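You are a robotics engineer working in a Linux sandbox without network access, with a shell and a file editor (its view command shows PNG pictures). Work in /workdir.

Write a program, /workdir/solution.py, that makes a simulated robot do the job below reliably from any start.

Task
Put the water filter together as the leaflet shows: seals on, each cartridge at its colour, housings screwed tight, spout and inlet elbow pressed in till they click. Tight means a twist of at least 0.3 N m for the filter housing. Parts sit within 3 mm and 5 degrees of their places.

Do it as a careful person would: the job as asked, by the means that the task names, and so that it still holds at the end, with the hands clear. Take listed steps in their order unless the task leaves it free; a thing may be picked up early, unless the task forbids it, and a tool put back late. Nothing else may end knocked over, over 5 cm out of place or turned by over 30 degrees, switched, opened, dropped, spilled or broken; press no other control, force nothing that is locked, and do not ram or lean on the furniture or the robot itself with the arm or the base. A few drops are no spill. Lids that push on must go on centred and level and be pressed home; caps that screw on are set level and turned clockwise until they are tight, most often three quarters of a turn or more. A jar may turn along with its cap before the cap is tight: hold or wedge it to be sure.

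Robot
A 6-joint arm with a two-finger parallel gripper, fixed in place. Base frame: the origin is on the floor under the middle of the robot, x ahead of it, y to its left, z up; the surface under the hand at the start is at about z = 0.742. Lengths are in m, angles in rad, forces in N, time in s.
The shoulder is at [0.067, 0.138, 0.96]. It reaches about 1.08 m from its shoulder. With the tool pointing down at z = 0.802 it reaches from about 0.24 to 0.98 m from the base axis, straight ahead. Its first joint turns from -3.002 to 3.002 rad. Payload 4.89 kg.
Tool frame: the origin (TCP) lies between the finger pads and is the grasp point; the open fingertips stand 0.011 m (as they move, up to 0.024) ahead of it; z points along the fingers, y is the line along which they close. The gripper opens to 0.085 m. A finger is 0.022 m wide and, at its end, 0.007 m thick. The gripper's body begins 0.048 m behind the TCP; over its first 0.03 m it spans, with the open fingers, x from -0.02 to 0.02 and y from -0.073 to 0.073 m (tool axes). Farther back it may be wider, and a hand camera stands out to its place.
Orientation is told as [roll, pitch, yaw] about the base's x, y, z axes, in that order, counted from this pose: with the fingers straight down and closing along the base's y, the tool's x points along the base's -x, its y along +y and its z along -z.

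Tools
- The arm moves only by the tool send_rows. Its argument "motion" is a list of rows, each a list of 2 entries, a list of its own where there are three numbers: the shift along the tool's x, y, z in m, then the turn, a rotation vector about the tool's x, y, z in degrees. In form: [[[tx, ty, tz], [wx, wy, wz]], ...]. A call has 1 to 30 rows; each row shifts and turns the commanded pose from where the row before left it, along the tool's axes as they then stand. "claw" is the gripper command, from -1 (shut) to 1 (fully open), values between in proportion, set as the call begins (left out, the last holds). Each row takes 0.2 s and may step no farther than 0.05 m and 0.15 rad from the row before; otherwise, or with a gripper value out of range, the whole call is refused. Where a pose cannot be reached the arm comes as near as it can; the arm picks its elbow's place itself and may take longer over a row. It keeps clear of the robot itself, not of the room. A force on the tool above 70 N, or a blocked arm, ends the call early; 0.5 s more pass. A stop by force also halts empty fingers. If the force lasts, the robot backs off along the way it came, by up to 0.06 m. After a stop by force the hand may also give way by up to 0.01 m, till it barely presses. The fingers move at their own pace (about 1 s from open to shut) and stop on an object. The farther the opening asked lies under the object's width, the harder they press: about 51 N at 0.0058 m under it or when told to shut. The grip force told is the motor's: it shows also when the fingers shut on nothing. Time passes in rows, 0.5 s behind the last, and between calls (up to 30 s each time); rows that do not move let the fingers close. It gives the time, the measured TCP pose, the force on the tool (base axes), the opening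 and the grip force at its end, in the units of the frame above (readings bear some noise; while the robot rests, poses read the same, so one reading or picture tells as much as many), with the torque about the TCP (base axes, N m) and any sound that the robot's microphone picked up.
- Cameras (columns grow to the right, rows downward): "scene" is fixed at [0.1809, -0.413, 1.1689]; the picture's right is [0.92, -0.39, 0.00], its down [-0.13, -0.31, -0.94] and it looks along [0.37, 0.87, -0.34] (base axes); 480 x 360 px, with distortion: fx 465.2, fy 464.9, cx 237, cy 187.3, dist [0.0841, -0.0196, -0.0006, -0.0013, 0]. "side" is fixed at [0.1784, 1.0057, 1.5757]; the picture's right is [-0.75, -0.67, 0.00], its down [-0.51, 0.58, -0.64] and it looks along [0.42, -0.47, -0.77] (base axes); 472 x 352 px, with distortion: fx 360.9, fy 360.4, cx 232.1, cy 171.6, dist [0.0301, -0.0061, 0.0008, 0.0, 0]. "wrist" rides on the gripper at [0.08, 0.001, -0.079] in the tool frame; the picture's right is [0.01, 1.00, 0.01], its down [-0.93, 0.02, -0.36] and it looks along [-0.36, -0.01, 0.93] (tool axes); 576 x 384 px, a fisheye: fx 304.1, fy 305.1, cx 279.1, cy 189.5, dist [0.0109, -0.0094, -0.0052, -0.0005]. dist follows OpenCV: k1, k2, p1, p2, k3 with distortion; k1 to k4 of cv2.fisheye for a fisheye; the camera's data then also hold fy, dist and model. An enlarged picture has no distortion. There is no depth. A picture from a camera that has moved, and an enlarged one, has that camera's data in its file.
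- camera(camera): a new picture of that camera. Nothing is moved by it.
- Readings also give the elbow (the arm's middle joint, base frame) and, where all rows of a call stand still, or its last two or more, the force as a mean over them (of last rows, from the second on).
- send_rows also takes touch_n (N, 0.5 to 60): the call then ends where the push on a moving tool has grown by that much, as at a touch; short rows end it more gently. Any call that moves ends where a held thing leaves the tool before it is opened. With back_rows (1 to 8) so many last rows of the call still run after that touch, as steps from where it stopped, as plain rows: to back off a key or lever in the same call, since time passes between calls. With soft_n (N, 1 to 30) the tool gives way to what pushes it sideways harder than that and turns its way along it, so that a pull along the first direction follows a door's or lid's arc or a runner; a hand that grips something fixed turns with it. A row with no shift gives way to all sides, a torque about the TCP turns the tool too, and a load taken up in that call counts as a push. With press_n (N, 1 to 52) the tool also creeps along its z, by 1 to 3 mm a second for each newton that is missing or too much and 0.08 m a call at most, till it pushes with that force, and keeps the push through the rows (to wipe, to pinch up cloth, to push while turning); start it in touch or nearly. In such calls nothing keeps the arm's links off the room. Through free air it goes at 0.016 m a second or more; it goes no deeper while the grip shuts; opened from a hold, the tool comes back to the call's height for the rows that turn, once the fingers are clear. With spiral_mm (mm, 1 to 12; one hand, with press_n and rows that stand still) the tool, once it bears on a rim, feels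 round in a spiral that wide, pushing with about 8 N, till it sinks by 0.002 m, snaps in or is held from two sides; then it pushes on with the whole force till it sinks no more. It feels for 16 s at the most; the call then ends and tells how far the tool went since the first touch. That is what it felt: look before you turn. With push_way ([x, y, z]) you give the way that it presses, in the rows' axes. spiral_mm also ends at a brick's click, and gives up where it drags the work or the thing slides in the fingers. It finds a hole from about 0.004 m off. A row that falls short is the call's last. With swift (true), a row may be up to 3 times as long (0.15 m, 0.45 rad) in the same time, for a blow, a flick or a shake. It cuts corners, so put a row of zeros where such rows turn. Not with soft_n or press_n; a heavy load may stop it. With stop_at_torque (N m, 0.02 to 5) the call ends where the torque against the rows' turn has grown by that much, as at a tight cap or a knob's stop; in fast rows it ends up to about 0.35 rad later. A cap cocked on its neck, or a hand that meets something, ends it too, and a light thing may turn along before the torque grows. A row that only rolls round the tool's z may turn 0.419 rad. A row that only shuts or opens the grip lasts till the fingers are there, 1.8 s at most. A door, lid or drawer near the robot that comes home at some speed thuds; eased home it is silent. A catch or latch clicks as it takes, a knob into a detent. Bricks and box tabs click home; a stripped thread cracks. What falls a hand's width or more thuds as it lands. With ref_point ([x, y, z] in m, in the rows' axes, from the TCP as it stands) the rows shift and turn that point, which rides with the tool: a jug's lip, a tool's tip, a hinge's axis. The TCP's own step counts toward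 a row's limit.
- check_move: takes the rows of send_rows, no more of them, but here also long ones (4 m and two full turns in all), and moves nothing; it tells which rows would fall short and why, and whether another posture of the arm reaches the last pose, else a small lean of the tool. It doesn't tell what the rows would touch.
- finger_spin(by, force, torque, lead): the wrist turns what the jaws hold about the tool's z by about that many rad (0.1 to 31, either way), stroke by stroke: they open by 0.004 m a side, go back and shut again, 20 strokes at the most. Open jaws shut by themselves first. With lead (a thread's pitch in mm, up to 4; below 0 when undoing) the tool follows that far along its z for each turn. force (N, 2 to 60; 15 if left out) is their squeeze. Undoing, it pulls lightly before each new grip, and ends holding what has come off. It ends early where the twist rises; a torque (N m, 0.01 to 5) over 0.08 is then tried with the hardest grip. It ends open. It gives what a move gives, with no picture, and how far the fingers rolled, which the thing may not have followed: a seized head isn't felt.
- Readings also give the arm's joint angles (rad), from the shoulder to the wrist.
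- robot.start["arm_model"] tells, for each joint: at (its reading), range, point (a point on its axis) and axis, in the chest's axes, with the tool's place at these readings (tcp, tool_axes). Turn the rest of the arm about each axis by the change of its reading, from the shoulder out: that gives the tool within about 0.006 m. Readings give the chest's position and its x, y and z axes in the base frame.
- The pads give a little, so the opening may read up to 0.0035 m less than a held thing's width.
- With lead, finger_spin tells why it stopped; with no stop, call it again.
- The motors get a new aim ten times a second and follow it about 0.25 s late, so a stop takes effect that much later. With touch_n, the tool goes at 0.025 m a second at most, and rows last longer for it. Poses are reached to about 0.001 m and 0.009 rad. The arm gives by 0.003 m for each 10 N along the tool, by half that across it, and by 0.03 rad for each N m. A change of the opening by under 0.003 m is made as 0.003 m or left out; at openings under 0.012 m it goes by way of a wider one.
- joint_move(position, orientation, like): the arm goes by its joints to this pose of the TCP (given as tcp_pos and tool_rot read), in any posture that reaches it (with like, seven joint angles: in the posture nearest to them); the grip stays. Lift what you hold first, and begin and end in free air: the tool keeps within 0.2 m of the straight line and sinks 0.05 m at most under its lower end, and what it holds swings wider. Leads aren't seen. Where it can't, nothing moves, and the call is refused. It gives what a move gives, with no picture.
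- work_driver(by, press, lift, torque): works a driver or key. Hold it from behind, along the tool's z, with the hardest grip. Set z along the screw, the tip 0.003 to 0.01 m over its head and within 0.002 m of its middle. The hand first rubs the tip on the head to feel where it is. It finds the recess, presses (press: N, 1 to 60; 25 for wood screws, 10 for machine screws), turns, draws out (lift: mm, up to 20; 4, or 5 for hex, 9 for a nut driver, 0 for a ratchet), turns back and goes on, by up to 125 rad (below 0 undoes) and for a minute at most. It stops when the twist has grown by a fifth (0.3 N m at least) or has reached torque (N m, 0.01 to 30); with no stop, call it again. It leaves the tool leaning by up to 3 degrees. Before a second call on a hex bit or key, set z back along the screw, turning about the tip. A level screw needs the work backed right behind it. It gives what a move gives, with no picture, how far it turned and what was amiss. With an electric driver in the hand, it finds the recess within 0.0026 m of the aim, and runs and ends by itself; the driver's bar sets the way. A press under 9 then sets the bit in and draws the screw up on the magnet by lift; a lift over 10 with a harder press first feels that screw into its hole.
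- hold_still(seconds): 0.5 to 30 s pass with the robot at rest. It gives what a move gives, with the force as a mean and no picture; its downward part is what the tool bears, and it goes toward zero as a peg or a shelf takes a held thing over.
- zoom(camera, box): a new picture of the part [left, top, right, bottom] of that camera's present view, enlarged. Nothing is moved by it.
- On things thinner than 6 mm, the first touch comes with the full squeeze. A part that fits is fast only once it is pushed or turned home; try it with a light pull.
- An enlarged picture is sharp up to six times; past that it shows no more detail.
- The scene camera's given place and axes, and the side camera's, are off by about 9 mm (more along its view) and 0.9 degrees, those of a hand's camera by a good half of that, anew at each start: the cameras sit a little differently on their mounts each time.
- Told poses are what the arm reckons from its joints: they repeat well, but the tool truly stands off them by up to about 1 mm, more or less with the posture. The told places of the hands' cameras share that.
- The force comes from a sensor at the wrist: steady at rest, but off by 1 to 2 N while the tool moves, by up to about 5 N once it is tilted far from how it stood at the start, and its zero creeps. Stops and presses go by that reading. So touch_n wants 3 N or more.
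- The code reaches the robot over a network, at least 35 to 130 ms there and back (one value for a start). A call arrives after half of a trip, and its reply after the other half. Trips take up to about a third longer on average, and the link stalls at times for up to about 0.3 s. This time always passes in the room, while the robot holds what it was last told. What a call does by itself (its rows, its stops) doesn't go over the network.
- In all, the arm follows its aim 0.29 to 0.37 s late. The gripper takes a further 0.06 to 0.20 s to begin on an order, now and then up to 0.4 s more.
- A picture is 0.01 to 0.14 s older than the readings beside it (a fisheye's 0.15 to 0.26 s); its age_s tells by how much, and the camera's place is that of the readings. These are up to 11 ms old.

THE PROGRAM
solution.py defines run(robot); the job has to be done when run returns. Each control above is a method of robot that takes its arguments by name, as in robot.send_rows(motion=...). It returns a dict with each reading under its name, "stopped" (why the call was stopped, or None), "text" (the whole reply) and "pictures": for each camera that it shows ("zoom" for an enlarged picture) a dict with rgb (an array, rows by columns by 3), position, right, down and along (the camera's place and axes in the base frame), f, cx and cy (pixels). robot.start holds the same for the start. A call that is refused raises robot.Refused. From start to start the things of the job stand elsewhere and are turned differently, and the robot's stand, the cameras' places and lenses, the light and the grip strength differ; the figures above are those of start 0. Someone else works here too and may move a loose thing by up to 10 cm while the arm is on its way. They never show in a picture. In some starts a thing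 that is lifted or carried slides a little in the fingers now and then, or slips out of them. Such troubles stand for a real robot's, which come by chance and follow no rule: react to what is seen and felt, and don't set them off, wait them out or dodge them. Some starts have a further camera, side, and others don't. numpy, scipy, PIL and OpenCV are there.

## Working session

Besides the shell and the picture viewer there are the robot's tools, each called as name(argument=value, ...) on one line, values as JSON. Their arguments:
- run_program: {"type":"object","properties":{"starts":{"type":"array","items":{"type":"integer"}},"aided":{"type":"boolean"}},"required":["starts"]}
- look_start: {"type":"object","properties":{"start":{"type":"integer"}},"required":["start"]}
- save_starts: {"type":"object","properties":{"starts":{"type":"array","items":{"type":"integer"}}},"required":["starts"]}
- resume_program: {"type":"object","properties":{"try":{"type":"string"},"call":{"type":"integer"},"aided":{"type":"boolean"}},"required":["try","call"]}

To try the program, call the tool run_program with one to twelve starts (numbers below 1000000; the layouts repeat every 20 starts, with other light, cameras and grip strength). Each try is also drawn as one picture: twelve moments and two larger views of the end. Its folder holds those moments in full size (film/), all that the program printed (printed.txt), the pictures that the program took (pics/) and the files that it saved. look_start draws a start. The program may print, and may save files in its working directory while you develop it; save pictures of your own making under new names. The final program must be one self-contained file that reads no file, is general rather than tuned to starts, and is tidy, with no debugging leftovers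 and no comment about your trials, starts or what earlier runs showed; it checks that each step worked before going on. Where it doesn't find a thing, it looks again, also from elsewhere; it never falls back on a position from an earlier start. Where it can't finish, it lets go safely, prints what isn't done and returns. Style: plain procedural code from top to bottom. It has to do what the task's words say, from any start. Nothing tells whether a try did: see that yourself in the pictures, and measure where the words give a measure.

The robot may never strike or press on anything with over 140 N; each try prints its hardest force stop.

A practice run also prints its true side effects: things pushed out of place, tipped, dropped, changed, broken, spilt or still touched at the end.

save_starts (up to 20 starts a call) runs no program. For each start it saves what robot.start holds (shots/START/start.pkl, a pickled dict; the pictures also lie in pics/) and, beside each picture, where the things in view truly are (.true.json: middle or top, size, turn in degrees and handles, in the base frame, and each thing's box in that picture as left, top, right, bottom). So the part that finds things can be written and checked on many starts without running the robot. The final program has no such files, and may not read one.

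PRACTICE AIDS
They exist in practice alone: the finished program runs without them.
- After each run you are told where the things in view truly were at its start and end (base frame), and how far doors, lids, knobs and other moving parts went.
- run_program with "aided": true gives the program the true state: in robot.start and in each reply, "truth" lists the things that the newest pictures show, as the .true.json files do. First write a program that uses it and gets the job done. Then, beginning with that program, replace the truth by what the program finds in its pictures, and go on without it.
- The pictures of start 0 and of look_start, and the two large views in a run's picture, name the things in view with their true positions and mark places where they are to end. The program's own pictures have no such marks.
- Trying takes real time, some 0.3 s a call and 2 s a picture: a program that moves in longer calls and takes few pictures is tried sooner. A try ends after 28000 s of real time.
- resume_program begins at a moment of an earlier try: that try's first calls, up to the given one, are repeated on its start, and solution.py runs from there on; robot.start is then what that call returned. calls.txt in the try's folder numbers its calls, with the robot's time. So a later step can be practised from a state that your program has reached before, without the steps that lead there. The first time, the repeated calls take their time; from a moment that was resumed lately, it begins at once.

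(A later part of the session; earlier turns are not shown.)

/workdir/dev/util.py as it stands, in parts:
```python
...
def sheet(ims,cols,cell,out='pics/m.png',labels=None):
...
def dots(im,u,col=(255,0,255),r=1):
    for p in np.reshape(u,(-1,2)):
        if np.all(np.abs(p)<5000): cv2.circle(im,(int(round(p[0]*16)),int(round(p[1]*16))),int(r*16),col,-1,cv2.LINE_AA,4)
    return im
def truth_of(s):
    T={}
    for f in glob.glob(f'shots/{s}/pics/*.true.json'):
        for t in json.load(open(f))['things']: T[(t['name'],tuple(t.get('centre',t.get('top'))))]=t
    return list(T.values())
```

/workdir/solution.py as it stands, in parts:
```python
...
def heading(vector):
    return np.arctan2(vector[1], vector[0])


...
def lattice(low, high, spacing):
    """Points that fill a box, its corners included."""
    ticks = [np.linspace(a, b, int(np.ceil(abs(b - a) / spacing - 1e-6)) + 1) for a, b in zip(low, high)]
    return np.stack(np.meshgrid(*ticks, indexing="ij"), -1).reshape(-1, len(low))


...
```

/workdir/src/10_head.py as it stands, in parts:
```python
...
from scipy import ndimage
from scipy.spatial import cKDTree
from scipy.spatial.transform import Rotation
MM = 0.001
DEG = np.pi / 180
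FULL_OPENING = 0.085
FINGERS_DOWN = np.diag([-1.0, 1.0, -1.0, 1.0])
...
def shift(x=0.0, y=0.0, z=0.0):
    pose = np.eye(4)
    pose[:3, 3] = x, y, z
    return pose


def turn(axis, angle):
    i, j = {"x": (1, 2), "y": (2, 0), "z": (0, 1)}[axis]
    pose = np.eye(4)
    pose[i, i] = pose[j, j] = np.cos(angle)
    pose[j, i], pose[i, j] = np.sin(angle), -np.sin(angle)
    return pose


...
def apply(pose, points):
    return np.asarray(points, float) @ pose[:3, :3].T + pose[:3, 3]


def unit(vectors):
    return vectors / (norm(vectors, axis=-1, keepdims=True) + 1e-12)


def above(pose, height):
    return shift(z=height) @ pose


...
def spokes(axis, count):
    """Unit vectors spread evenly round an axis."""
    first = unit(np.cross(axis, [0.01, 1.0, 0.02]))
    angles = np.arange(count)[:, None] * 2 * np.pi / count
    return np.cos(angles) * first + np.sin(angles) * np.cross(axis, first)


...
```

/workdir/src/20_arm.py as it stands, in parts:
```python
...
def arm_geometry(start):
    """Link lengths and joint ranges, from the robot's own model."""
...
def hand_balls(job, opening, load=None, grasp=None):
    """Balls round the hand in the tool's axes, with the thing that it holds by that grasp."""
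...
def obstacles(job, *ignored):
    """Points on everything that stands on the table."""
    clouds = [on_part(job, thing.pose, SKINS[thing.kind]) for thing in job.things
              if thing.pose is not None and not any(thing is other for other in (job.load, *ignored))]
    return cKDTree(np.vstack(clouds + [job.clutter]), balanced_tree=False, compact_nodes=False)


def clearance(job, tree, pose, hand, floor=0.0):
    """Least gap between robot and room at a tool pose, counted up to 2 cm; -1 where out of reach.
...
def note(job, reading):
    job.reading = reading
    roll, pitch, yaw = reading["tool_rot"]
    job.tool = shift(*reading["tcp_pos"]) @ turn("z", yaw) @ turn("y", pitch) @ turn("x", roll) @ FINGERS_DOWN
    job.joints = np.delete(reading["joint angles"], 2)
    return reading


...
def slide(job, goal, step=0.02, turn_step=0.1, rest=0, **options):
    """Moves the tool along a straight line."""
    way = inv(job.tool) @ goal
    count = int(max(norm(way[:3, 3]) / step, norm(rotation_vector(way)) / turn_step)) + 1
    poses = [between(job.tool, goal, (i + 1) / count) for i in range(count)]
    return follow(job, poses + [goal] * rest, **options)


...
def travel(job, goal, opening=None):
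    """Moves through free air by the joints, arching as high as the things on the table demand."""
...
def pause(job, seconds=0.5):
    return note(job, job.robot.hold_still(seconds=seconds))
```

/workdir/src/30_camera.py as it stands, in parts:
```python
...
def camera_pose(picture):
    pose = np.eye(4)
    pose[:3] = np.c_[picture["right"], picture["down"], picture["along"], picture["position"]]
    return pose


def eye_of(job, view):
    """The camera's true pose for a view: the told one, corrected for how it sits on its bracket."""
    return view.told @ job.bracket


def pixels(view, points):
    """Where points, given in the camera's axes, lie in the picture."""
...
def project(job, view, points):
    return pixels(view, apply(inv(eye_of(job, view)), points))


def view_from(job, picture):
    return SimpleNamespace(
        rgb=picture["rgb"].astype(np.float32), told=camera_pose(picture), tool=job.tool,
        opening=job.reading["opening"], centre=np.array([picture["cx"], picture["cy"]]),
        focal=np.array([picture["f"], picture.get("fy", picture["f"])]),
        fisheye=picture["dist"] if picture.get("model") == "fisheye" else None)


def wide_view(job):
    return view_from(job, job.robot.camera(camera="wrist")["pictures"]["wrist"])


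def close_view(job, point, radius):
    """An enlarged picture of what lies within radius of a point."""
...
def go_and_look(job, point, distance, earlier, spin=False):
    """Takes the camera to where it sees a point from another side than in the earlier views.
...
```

View /workdir/pics/m.png

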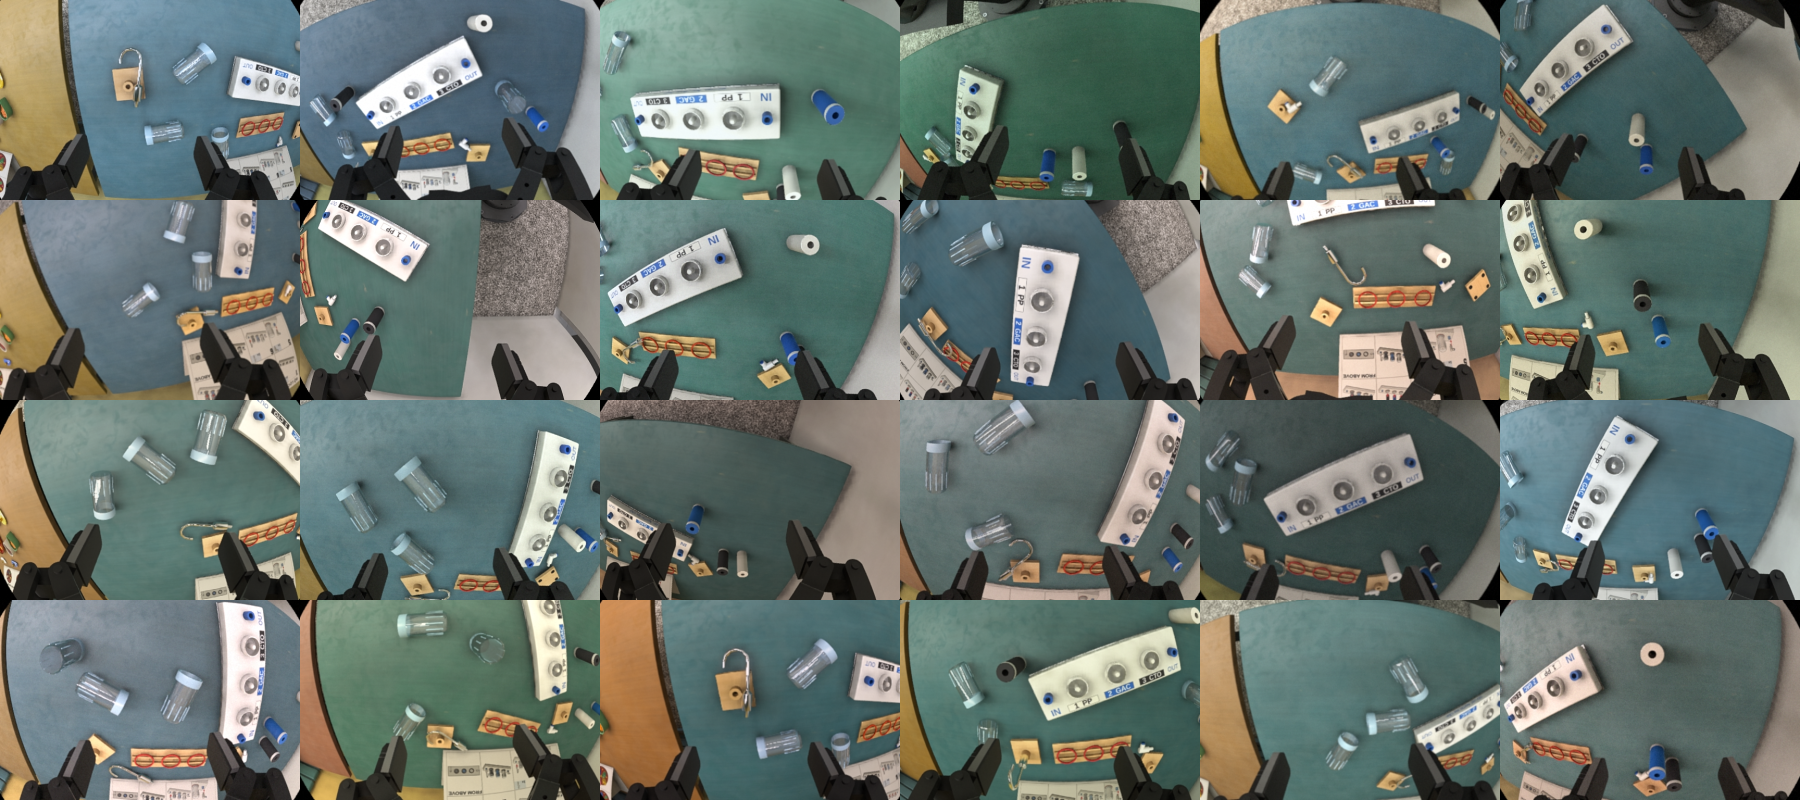

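```bash
cd /workdir && python - <<'E'
s=open('src/30_camera.py').read()
a=s.index('def view_from'); b=s.index('def wide_view')
s=s[:a]+'''def tints(rgb):
    """Redness, blueness and brightness, as logarithms."""
    r, g, b = np.moveaxis(np.log(rgb + 6), -1, 0)
    return np.stack([r - g, b - g, (r + g + b) / 3], -1)


def view_from(job, picture):
    """A picture of the hand's camera, its colours counted from the table's, which cancels the exposure."""
    view = SimpleNamespace(
        rgb=cv2.GaussianBlur(picture["rgb"].astype(np.float32), (0, 0), 0.8), told=camera_pose(picture),
        tool=job.tool, centre=np.array([picture["cx"], picture["cy"]]),
        focal=np.array([picture["f"], picture.get("fy", picture["f"])]),
        fisheye=picture["dist"] if picture.get("model") == "fisheye" else None)
    view.tint = tints(view.rgb)
    sample = view.tint[::4, ::4].reshape(-1, 3)
    if job.table_tint is None:              # the blue-green table is the least red of all large things
        lit = sample[sample[:, 2] > np.median(sample[:, 2]) - 0.5]
        job.table_tint = np.median(lit[lit[:, 0] < np.percentile(lit[:, 0], 40)], 0)
    alike = sample[norm((sample - job.table_tint) / [0.1, 0.1, 0.6], axis=1) < 1]
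    view.tint -= np.median(alike, 0) if len(alike) > 0.05 * len(sample) else job.table_tint
    hand = hand_balls(job, job.reading["opening"])
    local = apply(inv(eye_of(job, view)) @ job.tool, hand[:, :3])
    free = np.ones(view.rgb.shape[:2], np.uint8)
    for point, radius in zip(local, hand[:, 3] + 3 * MM):
        if point[2] > 1.2 * radius:
            rim = pixels(view, point + radius * spokes(unit(point), 8))
            cv2.fillConvexPoly(free, rim.astype(np.int32), 0)
    view.free = free > 0
    return view


def sampled(image, places):
    """An image's values at these places; zero outside it."""
    flat = places.reshape(-1, 2).astype(np.float32)
    rows = np.resize(flat, (len(flat) // 1024 + 1, 1024, 2))
    values = cv2.remap(np.asarray(image, np.float32), rows, None, cv2.INTER_LINEAR)
    return values.reshape(rows.size // 2, -1)[:len(flat)].reshape(places.shape[:-1] + image.shape[2:])


'''+s[b:]
open('src/30_camera.py','w').write(s)
E
cat > src/32_room.py <<'E'
# ---------------------------------------------------------------- the table and the room

CELL = 0.004
GROUND = np.stack(np.meshgrid(np.arange(-0.5, 1.4, CELL), np.arange(-1.4, 1.4, CELL)), -1)


def from_above(job, views, images, height):
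    """The images laid onto the level plane at this height: one layer for each, NaN where it sees nothing."""
    plane = np.dstack([GROUND, np.full(GROUND.shape[:2], job.table + height)])
    layers = np.full((len(views), *GROUND.shape[:2]), np.nan, np.float32)
    for layer, view, image in zip(layers, views, images):
        steep = norm(GROUND - view.told[:2, 3], axis=2) < 1.5 * (view.told[2, 3] - job.table)
        places = project(job, view, plane[steep])
        seen = (sampled(view.free, places) > 0.99) & (norm((places - view.centre) / view.focal, axis=1) < 0.95)
        layer[steep] = np.where(seen, sampled(image, places), np.nan)
    return layers


def average(layers):
    return np.nansum(layers, 0) / np.maximum(np.isfinite(layers).sum(0), 1)


def is_table(view):
    return norm(cv2.blur(view.tint, (3, 3)) / [0.13, 0.13, 0.7], axis=2) < 1


def blobs(mask, least=1):
    """The connected patches of a mask, the largest first."""
    _, labels, stats, _ = cv2.connectedComponentsWithStats(mask.astype(np.uint8))
    return [labels == i + 1 for i in np.argsort(-stats[1:, 4]) if stats[i + 1, 4] >= least]


def map_walls(job, views):
    """Bounds the hand's room by the robot's foot and the table seen so far: walls may stand just beyond it."""
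    bare = average(from_above(job, views, [is_table(view) for view in views], 0)) > 0.5
    top = blobs(ndimage.binary_opening(bare, iterations=5))[0]
    foot = job.arm.shoulder[:2] + 0.35 * spokes([0, 0, 1], 12)[:, :2]
    sides = ConvexHull(np.vstack([GROUND[top ^ ndimage.binary_erosion(top)], foot])).equations
    job.walls = sides * [1, 1, -1]
    job.top = ndimage.binary_fill_holes(top)


def tour(job, reach):
    """Wide views from above the table, as far as reach from the middle of the work."""
    stations = [shift(*job.arm.shoulder[:2], job.table + 0.34) @ turn("z", pan * DEG) @ shift(radius) @ FINGERS_DOWN
                for radius, step in ((0.5, 24), (0.77, 18)) for pan in range(-108, 109, step)]
    stations = [pose for pose in stations if norm(pose[:2, 3] - job.middle) < reach]
    slide(job, above(job.tool, np.clip(job.table + 0.3 - job.tool[2, 3], 0, 0.06)))
    views = [wide_view(job)]
    hand = hand_balls(job, FULL_OPENING)
    while True:
        map_walls(job, job.overview + views)
        tree = obstacles(job)
        safe = [pose for pose in stations if clearance(job, tree, pose, hand) > 0.019]
        if not safe:
            return views
        nearest = min(safe, key=lambda pose: norm(pose[:3, 3] - job.tool[:3, 3]))
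        stations = [pose for pose in stations if pose is not nearest]
        travel(job, nearest, FULL_OPENING)
        pause(job)
        views.append(wide_view(job))


E
sed -i 's/from scipy.spatial import cKDTree/from scipy.spatial import ConvexHull, cKDTree/' src/10_head.py
cat > dev/lib.py <<'E'
import glob,sys,pickle,time
sys.path.insert(0,'dev')
from util import *
exec(compile(''.join(open(f).read() for f in sorted(glob.glob('src/*.py'))),'/tmp/all.py','exec'))
open('/tmp/all.py','w').write(''.join(open(f).read() for f in sorted(glob.glob('src/*.py'))))
def blank(st):
    job=SimpleNamespace(arm=arm_geometry(st),mm=MM,table=.742,things=[],clutter=np.zeros((1,3)),walls=np.zeros((0,3)),load=None,grasp=None,bracket=np.eye(4),table_tint=None,overview=[])
    note(job,st); job.camera=inv(job.tool)@camera_pose(st['pictures']['wrist']); job.lens=view_from(job,st['pictures']['wrist']); return job
E
cat > /tmp/t.py <<'E'
exec(open('dev/lib.py').read())
ims=[]
for s in list(range(22))+[28,1008]:
    st=pickle.load(open(f'shots/{s}/start.pkl','rb')); t=time.time(); job=blank(st); v=job.lens; t1=time.time()-t; map_walls(job,[v]); t2=time.time()-t
    sc=st['pictures']['scene']; aim=sc['position']+sc['along']*(.85-sc['position'][2])/sc['along'][2]; B=truth_of(s); c=np.mean([t['centre'] for t in B],0)
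    print(s,np.round(job.camera[:3,3],3),round(np.degrees(np.arcsin(-job.camera[0,2]))),round(v.focal[0]),v.rgb.shape[:2],np.round(job.table_tint,2),'aim',np.round(norm(aim[:2]-c[:2]),2),round(clearance(job,obstacles(job),job.tool,hand_balls(job,.085)),3))
    im=v.rgb.copy(); im[is_table(v)]*=[1,2,1]; im[~v.free]+=[80,0,0]; ims.append(im)
sheet(ims,6,300); print(t1,t2)
E
python /tmp/t.py
```

```text
0 [ 0.08   0.001 -0.079] 21 304 (384, 576) [-0.31  0.12  4.8 ] aim 0.11 0.02
1 [ 0.078 -0.006 -0.079] 27 307 (384, 576) [-0.25  0.15  4.56] aim 0.03 0.02
2 [ 0.074 -0.002 -0.074] 21 334 (384, 576) [-0.34 -0.12  4.7 ] aim 0.14 0.02
3 [ 0.076 -0.005 -0.077] 28 325 (384, 576) [-0.49 -0.22  4.29] aim 0.06 0.02
4 [ 0.082  0.004 -0.077] 21 310 (384, 576) [-0.31  0.05  4.61] aim 0.07 0.02
5 [ 0.085  0.006 -0.081] 25 312 (384, 576) [-0.35  0.    4.37] aim 0.03 0.02
6 [ 0.075  0.003 -0.077] 26 327 (384, 576) [-0.18  0.07  4.68] aim 0.03 0.02
7 [ 0.082  0.    -0.077] 26 322 (384, 576) [-0.27 -0.06  4.66] aim 0.1 0.02
8 [ 0.083  0.002 -0.077] 22 326 (384, 576) [-0.38 -0.06  4.6 ] aim 0.07 0.02
9 [ 0.084  0.001 -0.079] 26 322 (384, 576) [-0.31  0.09  4.5 ] aim 0.09 0.02
10 [ 0.077  0.004 -0.075] 30 314 (384, 576) [-0.17 -0.06  4.65] aim 0.06 0.02
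11 [ 0.083 -0.002 -0.08 ] 29 330 (384, 576) [-0.33 -0.05  4.56] aim 0.11 0.02
12 [ 0.075 -0.006 -0.077] 28 314 (384, 576) [-0.26 -0.06  4.72] aim 0.08 0.02
13 [ 0.081  0.006 -0.076] 21 319 (384, 576) [-0.29  0.03  4.73] aim 0.11 0.02
14 [ 0.08   0.006 -0.078] 29 326 (384, 576) [-0.21 -0.05  4.38] aim 0.04 0.02
15 [ 0.084  0.004 -0.077] 23 332 (384, 576) [-0.15 -0.02  4.64] aim 0.14 0.02
16 [ 0.083 -0.004 -0.075] 21 317 (384, 576) [-0.23 -0.04  4.19] aim 0.15 0.02
17 [ 0.08  -0.006 -0.075] 27 327 (384, 576) [-0.33  0.08  4.67] aim 0.09 0.02
18 [ 0.079  0.004 -0.077] 27 320 (384, 576) [-0.15  0.07  4.83] aim 0.08 0.02
19 [ 0.08  -0.005 -0.077] 25 319 (384, 576) [-0.3  -0.2   4.61] aim 0.11 0.02
20 [ 0.082 -0.    -0.081] 22 324 (384, 576) [-0.35  0.02  4.52] aim 0.13 0.02
21 [ 0.08  -0.002 -0.081] 21 325 (384, 576) [-0.37 -0.08  4.51] aim 0.11 0.02
28 [ 0.077  0.005 -0.08 ] 24 322 (384, 576) [-0.3  -0.04  4.65] aim 0.05 0.02
1008 [ 0.082 -0.006 -0.076] 21 306 (384, 576) [-0.16 -0.04  4.6 ] aim 0.11 0.02
0.018910646438598633 0.059848785400390625
```

View /workdir/pics/m.png

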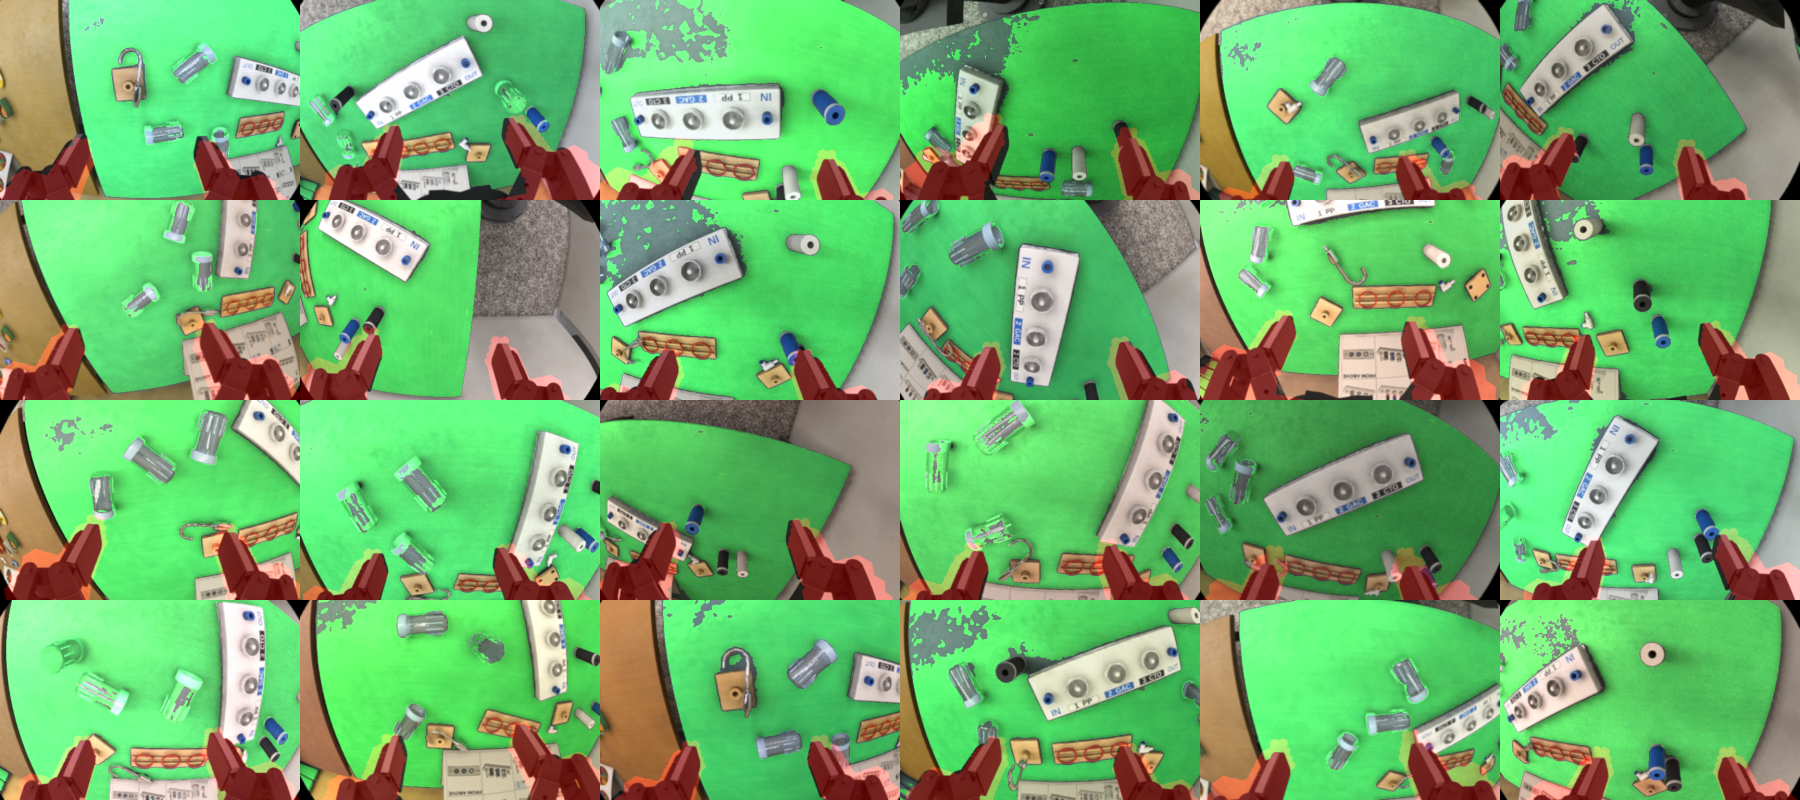

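```bash
cd /workdir && cat > dev/collect.py <<'E'
import pickle,time
_vf=view_from
def view_from(job,picture):
    v=_vf(job,picture); v.raw=(dict(picture),{k:job.reading[k] for k in('tcp_pos','tool_rot','joint angles','opening')}); return v
def run(robot):
    job=SimpleNamespace(robot=robot,arm=arm_geometry(robot.start),mm=MM,table=.742,things=[],clutter=np.zeros((1,3)),walls=np.zeros((0,3)),load=None,grasp=None,bracket=np.eye(4),table_tint=None,overview=[])
    note(job,robot.start); job.camera=inv(job.tool)@camera_pose(robot.start['pictures']['wrist']); job.lens=view_from(job,robot.start['pictures']['wrist'])
    sc=camera_pose(robot.start['pictures']['scene']); job.middle=(sc[:3,3]+sc[:3,2]*(.85-sc[2,3])/sc[2,2])[:2]
    T={}; D={'start':robot.start}
    def tr(r):
        for t in r['truth']:
            if not any(k[0]==t['name'] and norm(np.array(k[1])-t['centre'])<.02 for k in T): T[(t['name'],tuple(t['centre']))]=t
        return r
    tr(robot.start); B=[t for t in T.values() if t['name']=='filter base'][0]
    globals()['wide_view']=lambda job:view_from(job,tr(robot.camera(camera='wrist'))['pictures']['wrist'])
    D['survey']=[v.raw for v in tour(job,.48)]
    cl=[]
    for t in T.values():
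        s=np.array(t['size'])/2
        if t['name']=='leaflet': cl.append(apply(shift(*t['centre'])@turn('z',t['yaw']*DEG),lattice(-s,s,.02)))
        elif t['name']!='filter base': cl.append(lattice((*(np.array(t['centre'][:2])-.02),t['foot_top_z'][0]),(*(np.array(t['centre'][:2])+.02),t['foot_top_z'][1]),.02))
    job.clutter=np.vstack(cl); V=[]
    for i in range(8):
        p=apply(shift(*B['centre'])@turn('z',B['yaw']*DEG),[(-.08,.08)[i%2],0,0]); go_and_look(job,p,(.22,.22,.32)[i%3],V,True); V.append(close_view(job,p,.11))
    D['base']=[v.raw for v in V]; D['close']=[]; done=set()
    for t in sorted(T.values(),key=lambda t:heading(t['centre'])):
        n=t['name']; rad={'filter housing':.09,'filter spout':.11,'inlet elbow':.06,'housing seal':.05,'blue filter cartridge':.07,'white filter cartridge':.07,'black filter cartridge':.07}.get(n)
        if rad is None or n in done: continue
        if n=='housing seal': done.add(n)
        V=[]; p=np.array(t['centre'])
        for i in range(3 if n in('filter spout','inlet elbow') else 2):
            try: go_and_look(job,p,.27,V); V.append(close_view(job,p,rad))
            except RuntimeError as e: print(n,e)
        D['close'].append((t,[v.raw for v in V]))
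    D['truth']=list(T.values())
    pickle.dump(D,open('data.pkl','wb'))
E
cat src/*.py dev/collect.py > solution.py
```

```text
(no output)
```

run_program(starts=[40,41,42,43,44,45,46,47,48,49], aided=true)

```text
start 40: the program ran to its end; ended at 138 s after 110 calls; force stops 0; side effects: none; picture: runs/019_start40/film.png
truly, at the start (base frame, m): filter base middle [0.572, 0.523, 0.771], turned -95.0 degrees; housing seal middle [0.716, 0.601, 0.76], turned -86.0 degrees; white filter cartridge middle [0.424, 0.643, 0.79], turned 133.0 degrees; housing seal middle [0.721, 0.527, 0.76], turned -86.0 degrees; blue filter cartridge middle [0.656, 0.789, 0.79], turned 106.0 degrees; housing seal middle [0.727, 0.453, 0.76], turned -86.0 degrees; black filter cartridge middle [0.444, 0.793, 0.79], turned -148.0 degrees; filter housing middle [0.53, 0.224, 0.77], turned -73.0 degrees; filter housing middle [0.721, 0.165, 0.77], turned 101.0 degrees; filter housing middle [0.776, 0.351, 0.77], turned 17.0 degrees; filter spout middle [0.566, 0.072, 0.76], turned -130.0 degrees; inlet elbow middle [0.813, 0.678, 0.751], turned 125.0 degrees; spout holder middle [0.587, 0.068, 0.758], turned 96.0 degrees
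truly, at the end (base frame, m): filter base middle [0.572, 0.523, 0.771], turned -95.0 degrees; housing seal middle [0.716, 0.601, 0.76], turned -86.0 degrees; white filter cartridge middle [0.424, 0.643, 0.79], turned 133.0 degrees; housing seal middle [0.721, 0.527, 0.76], turned -86.0 degrees; blue filter cartridge middle [0.656, 0.789, 0.79], turned 106.0 degrees; housing seal middle [0.727, 0.453, 0.76], turned -86.0 degrees; black filter cartridge middle [0.444, 0.793, 0.79], turned -148.0 degrees; filter housing middle [0.53, 0.224, 0.77], turned -73.0 degrees; filter housing middle [0.721, 0.165, 0.77], turned 101.0 degrees; filter housing middle [0.776, 0.351, 0.77], turned 17.0 degrees; filter spout middle [0.566, 0.072, 0.76], turned -130.0 degrees; inlet elbow middle [0.813, 0.678, 0.751], turned 125.0 degrees

start 41: the program ran to its end; ended at 141 s after 107 calls; force stops 0; side effects: none; picture: runs/019_start41/film.png
truly, at the start (base frame, m): filter base middle [0.55, 0.134, 0.779], turned 115.0 degrees; housing seal middle [0.772, 0.199, 0.768], turned -80.0 degrees; white filter cartridge middle [0.386, 0.309, 0.799], turned -109.0 degrees; housing seal middle [0.785, 0.123, 0.768], turned -80.0 degrees; blue filter cartridge middle [0.672, 0.516, 0.799], turned -133.0 degrees; housing seal middle [0.798, 0.048, 0.768], turned -80.0 degrees; black filter cartridge middle [0.549, -0.085, 0.799], turned 100.0 degrees; filter housing middle [0.581, 0.401, 0.803], turned -78.0 degrees; filter housing middle [0.597, -0.222, 0.777], turned -55.0 degrees; filter housing middle [0.755, -0.179, 0.777], turned -10.0 degrees; filter spout middle [0.778, -0.073, 0.842], turned -83.0 degrees; inlet elbow middle [0.768, 0.302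, 0.757], turned 21.0 degrees; spout holder middle [0.802, -0.07, 0.765], turned -83.0 degrees
truly, at the end (base frame, m): filter base middle [0.55, 0.134, 0.779], turned 115.0 degrees; housing seal middle [0.772, 0.199, 0.768], turned -80.0 degrees; white filter cartridge middle [0.386, 0.309, 0.799], turned -109.0 degrees; housing seal middle [0.785, 0.123, 0.768], turned -80.0 degrees; blue filter cartridge middle [0.672, 0.516, 0.799], turned -133.0 degrees; housing seal middle [0.798, 0.048, 0.768], turned -80.0 degrees; black filter cartridge middle [0.549, -0.085, 0.799], turned 100.0 degrees; filter housing middle [0.581, 0.401, 0.803], turned -78.0 degrees; filter housing middle [0.597, -0.222, 0.777], turned -55.0 degrees; filter housing middle [0.755, -0.179, 0.777], turned -10.0 degrees; filter spout middle [0.778, -0.073, 0.842], turned -83.0 degrees; inlet elbow middle [0.768, 0.302, 0.757], turned 21.0 degrees

start 42: the program ran to its end; ended at 133 s after 110 calls; force stops 0; side effects: none; picture: runs/019_start42/film.png
truly, at the start (base frame, m): filter base middle [0.625, -0.007, 0.771], turned -83.0 degrees; housing seal middle [0.776, 0.101, 0.76], turned -93.0 degrees; white filter cartridge middle [0.774, 0.219, 0.79], turned -77.0 degrees; housing seal middle [0.773, 0.029, 0.76], turned -93.0 degrees; blue filter cartridge middle [0.57, 0.253, 0.79], turned 125.0 degrees; housing seal middle [0.77, -0.042, 0.76], turned -93.0 degrees; black filter cartridge middle [0.845, 0.214, 0.79], turned 154.0 degrees; filter housing middle [0.48, -0.242, 0.769], turned -75.0 degrees; filter housing middle [0.57, -0.405, 0.769], turned 47.0 degrees; filter housing middle [0.708, -0.258, 0.769], turned -163.0 degrees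; filter spout middle [0.816, -0.238, 0.751], turned -139.0 degrees; inlet elbow middle [0.928, 0.217, 0.75], turned -78.0 degrees
truly, at the end (base frame, m): filter base middle [0.625, -0.007, 0.771], turned -83.0 degrees; housing seal middle [0.776, 0.101, 0.76], turned -93.0 degrees; white filter cartridge middle [0.774, 0.219, 0.79], turned -77.0 degrees; housing seal middle [0.773, 0.029, 0.76], turned -93.0 degrees; blue filter cartridge middle [0.57, 0.253, 0.79], turned 125.0 degrees; housing seal middle [0.77, -0.042, 0.76], turned -93.0 degrees; black filter cartridge middle [0.845, 0.214, 0.79], turned 154.0 degrees; filter housing middle [0.48, -0.242, 0.769], turned -75.0 degrees; filter housing middle [0.57, -0.405, 0.769], turned 47.0 degrees; filter housing middle [0.708, -0.258, 0.769], turned -163.0 degrees; filter spout middle [0.816, -0.238, 0.751], turned -139.0 degrees; inlet elbow middle [0.928, 0.217, 0.75], turned -78.0 degrees; seal holder middle [0.773, 0.029, 0.75], turned -93.0 degrees; elbow holder middle [0.911, 0.149, 0.758], turned -73.0 degrees; spout holder middle [0.843, -0.156, 0.758], turned -150.0 degrees

start 43: the program ran to its end; ended at 152 s after 111 calls; force stops 0; side effects: none; picture: runs/019_start43/film.png
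truly, at the start (base frame, m): filter base middle [0.445, 0.133, 0.76], turned -17.0 degrees; housing seal middle [0.672, 0.323, 0.75], turned -77.0 degrees; white filter cartridge middle [0.488, 0.433, 0.779], turned 93.0 degrees; housing seal middle [0.69, 0.25, 0.75], turned -77.0 degrees; blue filter cartridge middle [0.506, 0.354, 0.779], turned -149.0 degrees; housing seal middle [0.707, 0.177, 0.75], turned -77.0 degrees; black filter cartridge middle [0.389, 0.526, 0.779], turned 73.0 degrees; filter housing middle [0.651, 0.456, 0.759], turned 90.0 degrees; filter housing middle [0.535, -0.033, 0.759], turned -51.0 degrees; filter housing middle [0.663, -0.021, 0.759], turned -163.0 degrees; filter spout middle [0.767, 0.088, 0.748], turned -78.0 degrees; inlet elbow middle [0.668, -0.221, 0.74], turned 79.0 degrees; elbow holder middle [0.673, -0.15, 0.748], turned -60.0 degrees; spout holder middle [0.749, 0.068, 0.748], turned -77.0 degrees
truly, at the end (base frame, m): filter base middle [0.445, 0.133, 0.76], turned -17.0 degrees; housing seal middle [0.672, 0.323, 0.75], turned -77.0 degrees; white filter cartridge middle [0.488, 0.433, 0.779], turned 93.0 degrees; housing seal middle [0.69, 0.25, 0.75], turned -77.0 degrees; blue filter cartridge middle [0.506, 0.354, 0.779], turned -149.0 degrees; housing seal middle [0.707, 0.177, 0.75], turned -77.0 degrees; black filter cartridge middle [0.389, 0.526, 0.779], turned 73.0 degrees; filter housing middle [0.651, 0.456, 0.759], turned 90.0 degrees; filter housing middle [0.468, -0.072, 0.759], turned -56.0 degrees; filter housing middle [0.663, -0.021, 0.759], turned -163.0 degrees; filter spout middle [0.767, 0.088, 0.748], turned -78.0 degrees; inlet elbow middle [0.668, -0.221, 0.74], turned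 79.0 degrees; seal holder middle [0.69, 0.25, 0.74], turned -77.0 degrees

start 44: the program ran to its end; ended at 136 s after 110 calls; force stops 0; side effects: none; picture: runs/019_start44/film.png
truly, at the start (base frame, m): filter base middle [0.669, 0.186, 0.765], turned 106.0 degrees; housing seal middle [0.856, 0.239, 0.756], turned -92.0 degrees; white filter cartridge middle [0.641, 0.51, 0.784], turned 5.0 degrees; housing seal middle [0.853, 0.169, 0.756], turned -92.0 degrees; blue filter cartridge middle [0.762, 0.289, 0.784], turned 175.0 degrees; housing seal middle [0.85, 0.098, 0.756], turned -92.0 degrees; black filter cartridge middle [0.611, 0.432, 0.784], turned -103.0 degrees; filter housing middle [0.517, -0.07, 0.764], turned 172.0 degrees; filter housing middle [0.879, 0.379, 0.764], turned 9.0 degrees; filter housing middle [0.854, -0.182, 0.764], turned -26.0 degrees; filter spout middle [0.838, -0.046, 0.754], turned -97.0 degrees; inlet elbow middle [0.596, -0.178, 0.759], turned 30.0 degrees; elbow holder middle [0.605, -0.217, 0.753], turned -47.0 degrees
truly, at the end (base frame, m): filter base middle [0.669, 0.186, 0.765], turned 106.0 degrees; housing seal middle [0.856, 0.239, 0.756], turned -92.0 degrees; white filter cartridge middle [0.641, 0.51, 0.784], turned 5.0 degrees; housing seal middle [0.853, 0.169, 0.756], turned -92.0 degrees; blue filter cartridge middle [0.762, 0.289, 0.784], turned 175.0 degrees; housing seal middle [0.85, 0.098, 0.756], turned -92.0 degrees; black filter cartridge middle [0.611, 0.432, 0.784], turned -103.0 degrees; filter housing middle [0.517, -0.07, 0.764], turned 172.0 degrees; filter housing middle [0.879, 0.379, 0.764], turned 9.0 degrees; filter housing middle [0.854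, -0.182, 0.764], turned -26.0 degrees; filter spout middle [0.838, -0.046, 0.754], turned -97.0 degrees; inlet elbow middle [0.596, -0.178, 0.759], turned 30.0 degrees

start 45: the program ran to its end; ended at 145 s after 110 calls; force stops 0; side effects: none; picture: runs/019_start45/film.png
truly, at the start (base frame, m): filter base middle [0.377, -0.457, 0.762], turned 130.0 degrees; housing seal middle [0.588, -0.609, 0.752], turned -130.0 degrees; white filter cartridge middle [0.517, -0.249, 0.782], turned 56.0 degrees; housing seal middle [0.54, -0.667, 0.752], turned -130.0 degrees; blue filter cartridge middle [0.623, -0.214, 0.782], turned -90.0 degrees; housing seal middle [0.492, -0.725, 0.752], turned -130.0 degrees; black filter cartridge middle [0.615, -0.425, 0.782], turned -55.0 degrees; filter housing middle [0.212, -0.609, 0.761], turned 42.0 degrees; filter housing middle [0.206, -0.822, 0.786], turned -153.0 degrees; filter housing middle [0.339, -0.701, 0.761], turned -128.0 degrees; filter spout middle [0.434, -0.844, 0.75], turned -78.0 degrees; inlet elbow middle [0.69, -0.541, 0.75], turned 58.0 degrees
truly, at the end (base frame, m): filter base middle [0.377, -0.457, 0.762], turned 130.0 degrees; housing seal middle [0.588, -0.609, 0.752], turned -130.0 degrees; white filter cartridge middle [0.517, -0.249, 0.782], turned 56.0 degrees; housing seal middle [0.54, -0.667, 0.752], turned -130.0 degrees; blue filter cartridge middle [0.623, -0.214, 0.782], turned -90.0 degrees; housing seal middle [0.492, -0.725, 0.752], turned -130.0 degrees; black filter cartridge middle [0.615, -0.425, 0.782], turned -55.0 degrees; filter housing middle [0.212, -0.609, 0.761], turned 42.0 degrees; filter housing middle [0.206, -0.822, 0.786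], turned -153.0 degrees; filter housing middle [0.339, -0.701, 0.761], turned -128.0 degrees; filter spout middle [0.434, -0.844, 0.75], turned -78.0 degrees; inlet elbow middle [0.69, -0.541, 0.75], turned 58.0 degrees

start 46: the program ran to its end; ended at 146 s after 113 calls; force stops 0; side effects: none; picture: runs/019_start46/film.png
truly, at the start (base frame, m): filter base middle [0.458, 0.162, 0.759], turned 178.0 degrees; housing seal middle [0.707, 0.331, 0.751], turned -83.0 degrees; white filter cartridge middle [0.404, 0.502, 0.777], turned -117.0 degrees; housing seal middle [0.717, 0.256, 0.751], turned -83.0 degrees; blue filter cartridge middle [0.339, 0.46, 0.777], turned 98.0 degrees; housing seal middle [0.726, 0.18, 0.751], turned -83.0 degrees; black filter cartridge middle [0.544, 0.473, 0.777], turned -57.0 degrees; filter housing middle [0.478, -0.012, 0.757], turned -41.0 degrees; filter housing middle [0.686, -0.113, 0.757], turned 129.0 degrees; filter housing middle [0.609, 0.053, 0.757], turned -174.0 degrees; filter spout middle [0.758, 0.059, 0.747], turned 48.0 degrees; inlet elbow middle [0.674, 0.448, 0.753], turned -109.0 degrees
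truly, at the end (base frame, m): filter base middle [0.458, 0.162, 0.759], turned 178.0 degrees; housing seal middle [0.707, 0.331, 0.751], turned -83.0 degrees; white filter cartridge middle [0.404, 0.502, 0.777], turned -117.0 degrees; housing seal middle [0.717, 0.256, 0.751], turned -83.0 degrees; blue filter cartridge middle [0.339, 0.46, 0.777], turned 98.0 degrees; housing seal middle [0.726, 0.18, 0.751], turned -83.0 degrees; black filter cartridge middle [0.544, 0.473, 0.777], turned -57.0 degrees; filter housing middle [0.478, -0.012, 0.757], turned -41.0 degrees; filter housing middle [0.686, -0.113, 0.757], turned 129.0 degrees; filter housing middle [0.609, 0.053, 0.757], turned -174.0 degrees; filter spout middle [0.758, 0.059, 0.747], turned 48.0 degrees; inlet elbow middle [0.674, 0.448, 0.753], turned -109.0 degrees

start 47: the program ran to its end; ended at 128 s after 110 calls; force stops 0; side effects: none; picture: runs/019_start47/film.png
truly, at the start (base frame, m): filter base middle [0.329, -0.528, 0.765], turned -119.0 degrees; housing seal middle [0.487, -0.801, 0.757], turned -172.0 degrees; white filter cartridge middle [0.693, -0.651, 0.783], turned -51.0 degrees; housing seal middle [0.407, -0.813, 0.757], turned -172.0 degrees; blue filter cartridge middle [0.606, -0.589, 0.783], turned 6.0 degrees; housing seal middle [0.326, -0.824, 0.757], turned -172.0 degrees; black filter cartridge middle [0.555, -0.496, 0.783], turned 20.0 degrees; filter housing middle [0.142, -0.624, 0.764], turned -92.0 degrees; filter housing middle [0.005, -0.5, 0.764], turned 149.0 degrees; filter housing middle [0.086, -0.784, 0.764], turned 146.0 degrees; filter spout middle [0.225, -0.822, 0.755], turned -19.0 degrees; inlet elbow middle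 [0.521, -0.668, 0.746], turned 46.0 degrees
truly, at the end (base frame, m): filter base middle [0.329, -0.528, 0.765], turned -119.0 degrees; housing seal middle [0.487, -0.801, 0.757], turned -172.0 degrees; white filter cartridge middle [0.693, -0.651, 0.783], turned -51.0 degrees; housing seal middle [0.407, -0.813, 0.757], turned -172.0 degrees; blue filter cartridge middle [0.606, -0.589, 0.783], turned 6.0 degrees; housing seal middle [0.326, -0.824, 0.757], turned -172.0 degrees; black filter cartridge middle [0.555, -0.496, 0.783], turned 20.0 degrees; filter housing middle [0.142, -0.624, 0.764], turned -92.0 degrees; filter housing middle [0.005, -0.5, 0.764], turned 149.0 degrees; filter housing middle [0.086, -0.784, 0.764], turned 146.0 degrees; filter spout middle [0.225, -0.822, 0.755], turned -19.0 degrees; inlet elbow middle [0.521, -0.668, 0.746], turned 46.0 degrees; elbow holder middle [0.595, -0.736, 0.753], turned -177.0 degrees; seal holder middle [0.407, -0.813, 0.747], turned -172.0 degrees

start 48: the program ran to its end; ended at 139 s after 114 calls; force stops 0; side effects: none; picture: runs/019_start48/film.png
truly, at the start (base frame, m): filter base middle [0.502, 0.069, 0.767], turned -68.0 degrees; housing seal middle [0.68, 0.142, 0.757], turned -92.0 degrees; white filter cartridge middle [0.414, 0.353, 0.786], turned -118.0 degrees; housing seal middle [0.677, 0.067, 0.757], turned -92.0 degrees; blue filter cartridge middle [0.647, 0.361, 0.786], turned -91.0 degrees; housing seal middle [0.674, -0.008, 0.757], turned -92.0 degrees; black filter cartridge middle [0.69, 0.401, 0.786], turned 2.0 degrees; filter housing middle [0.471, -0.185, 0.766], turned -104.0 degrees; filter housing middle [0.366, -0.141,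 0.766], turned 33.0 degrees; filter housing middle [0.556, -0.306, 0.766], turned 149.0 degrees; filter spout middle [0.705, -0.074, 0.762], turned -90.0 degrees; inlet elbow middle [0.728, 0.325, 0.748], turned 52.0 degrees
truly, at the end (base frame, m): filter base middle [0.502, 0.069, 0.767], turned -68.0 degrees; housing seal middle [0.68, 0.142, 0.757], turned -92.0 degrees; white filter cartridge middle [0.414, 0.353, 0.786], turned -118.0 degrees; housing seal middle [0.677, 0.067, 0.757], turned -92.0 degrees; blue filter cartridge middle [0.647, 0.361, 0.786], turned -91.0 degrees; housing seal middle [0.674, -0.008, 0.757], turned -92.0 degrees; black filter cartridge middle [0.69, 0.401, 0.786], turned 2.0 degrees; filter housing middle [0.471, -0.185, 0.766], turned -104.0 degrees; filter housing middle [0.366, -0.141, 0.766], turned 33.0 degrees; filter housing middle [0.556, -0.306, 0.766], turned 149.0 degrees; filter spout middle [0.705, -0.074, 0.762], turned -90.0 degrees; inlet elbow middle [0.728, 0.325, 0.748], turned 52.0 degrees; elbow holder middle [0.786, 0.345, 0.755], turned -147.0 degrees; seal holder middle [0.677, 0.067, 0.747], turned -92.0 degrees

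start 49: the program ran to its end; ended at 96 s after 59 calls; force stops 0; side effects: none; picture: runs/019_start49/film.png
truly, at the start (base frame, m): filter base middle [0.551, -0.282, 0.772], turned -12.0 degrees; housing seal middle [0.753, -0.475, 0.759], turned -139.0 degrees; white filter cartridge middle [0.904, -0.18, 0.792], turned 97.0 degrees; housing seal middle [0.698, -0.522, 0.759], turned -139.0 degrees; blue filter cartridge middle [0.924, -0.379, 0.792], turned 80.0 degrees; housing seal middle [0.643, -0.569, 0.758], turned -139.0 degrees; black filter cartridge middle [0.793, -0.13, 0.792], turned 57.0 degrees; filter housing middle [0.34, -0.396, 0.77], turned 123.0 degrees; filter housing middle [0.223, -0.566, 0.77], turned 101.0 degrees; filter housing middle [0.386, -0.649, 0.77], turned -63.0 degrees; filter spout middle [0.575, -0.601, 0.765], turned 107.0 degrees; inlet elbow middle [0.912, -0.45, 0.765], turned -2.0 degrees
truly, at the end (base frame, m): filter base middle [0.551, -0.282, 0.772], turned -12.0 degrees; housing seal middle [0.753, -0.475, 0.759], turned -139.0 degrees; white filter cartridge middle [0.904, -0.18, 0.792], turned 97.0 degrees; housing seal middle [0.698, -0.522, 0.759], turned -139.0 degrees; blue filter cartridge middle [0.924, -0.379, 0.792], turned 80.0 degrees; housing seal middle [0.643, -0.569, 0.758], turned -139.0 degrees; black filter cartridge middle [0.793, -0.13, 0.792], turned 57.0 degrees; filter housing middle [0.34, -0.396, 0.77], turned 123.0 degrees; filter housing middle [0.223, -0.566, 0.77], turned 101.0 degrees; filter housing middle [0.386, -0.649, 0.77], turned -63.0 degrees; filter spout middle [0.575, -0.601, 0.765], turned 107.0 degrees; inlet elbow middle [0.912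, -0.45, 0.765], turned -2.0 degrees; elbow holder middle [0.881, -0.45, 0.758], turned -102.0 degrees; seal holder middle [0.698, -0.522, 0.749], turned -139.0 degrees
filter housing there is no place to look from
filter housing there is no place to look from
filter housing there is no place to look from
filter housing there is no place to look from
filter spout there is no place to look from
filter spout there is no place to look from
filter spout there is no place to look from
housing seal there is no free way for the arm
housing seal there is no free way for the arm
inlet elbow there is no free way for the arm
inlet elbow there is no free way for the arm
inlet elbow there is no free way for the arm
blue filter cartridge there is no free way for the arm
blue filter cartridge there is no free way for the arm
```

```bash
cd /workdir && cat >> dev/lib.py <<'E'
def dataset(s):
    D=pickle.load(open(glob.glob(f'runs/0[12][09]_start{s}/data.pkl')[-1],'rb')); job=blank(D['start'])
    def mk(raw): note(job,raw[1]); return view_from(job,raw[0])
    D['mk']=mk; return job,D
E
cat > /tmp/t.py <<'E'
exec(open('dev/lib.py').read())
ims=[]
for s in range(40,50):
    job,D=dataset(s); V=[D['mk'](r) for r in D['survey']]; map_walls(job,V)
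    im=np.dstack([average(from_above(job,V,[v.rgb[...,c] for v in V],0)) for c in range(3)]); ins=(GROUND@job.walls[:,:2].T<job.walls[:,2]).all(2); im[ins^ndimage.binary_erosion(ins,iterations=2)]=(255,0,0); im[job.top^ndimage.binary_erosion(job.top)]=(255,255,0)
    im=np.ascontiguousarray(im); dots(im,[(v.told[:2,3]-GROUND[0,0])/CELL for v in V],r=4); ims.append(im[30:-30,40:].transpose(1,0,2)[::-1,::-1]); print(len(V),end=' ')
sheet(ims,4,450)
E
python /tmp/t.py
```

```text
9 8 9 9 9 9 10 9 10 5 
```

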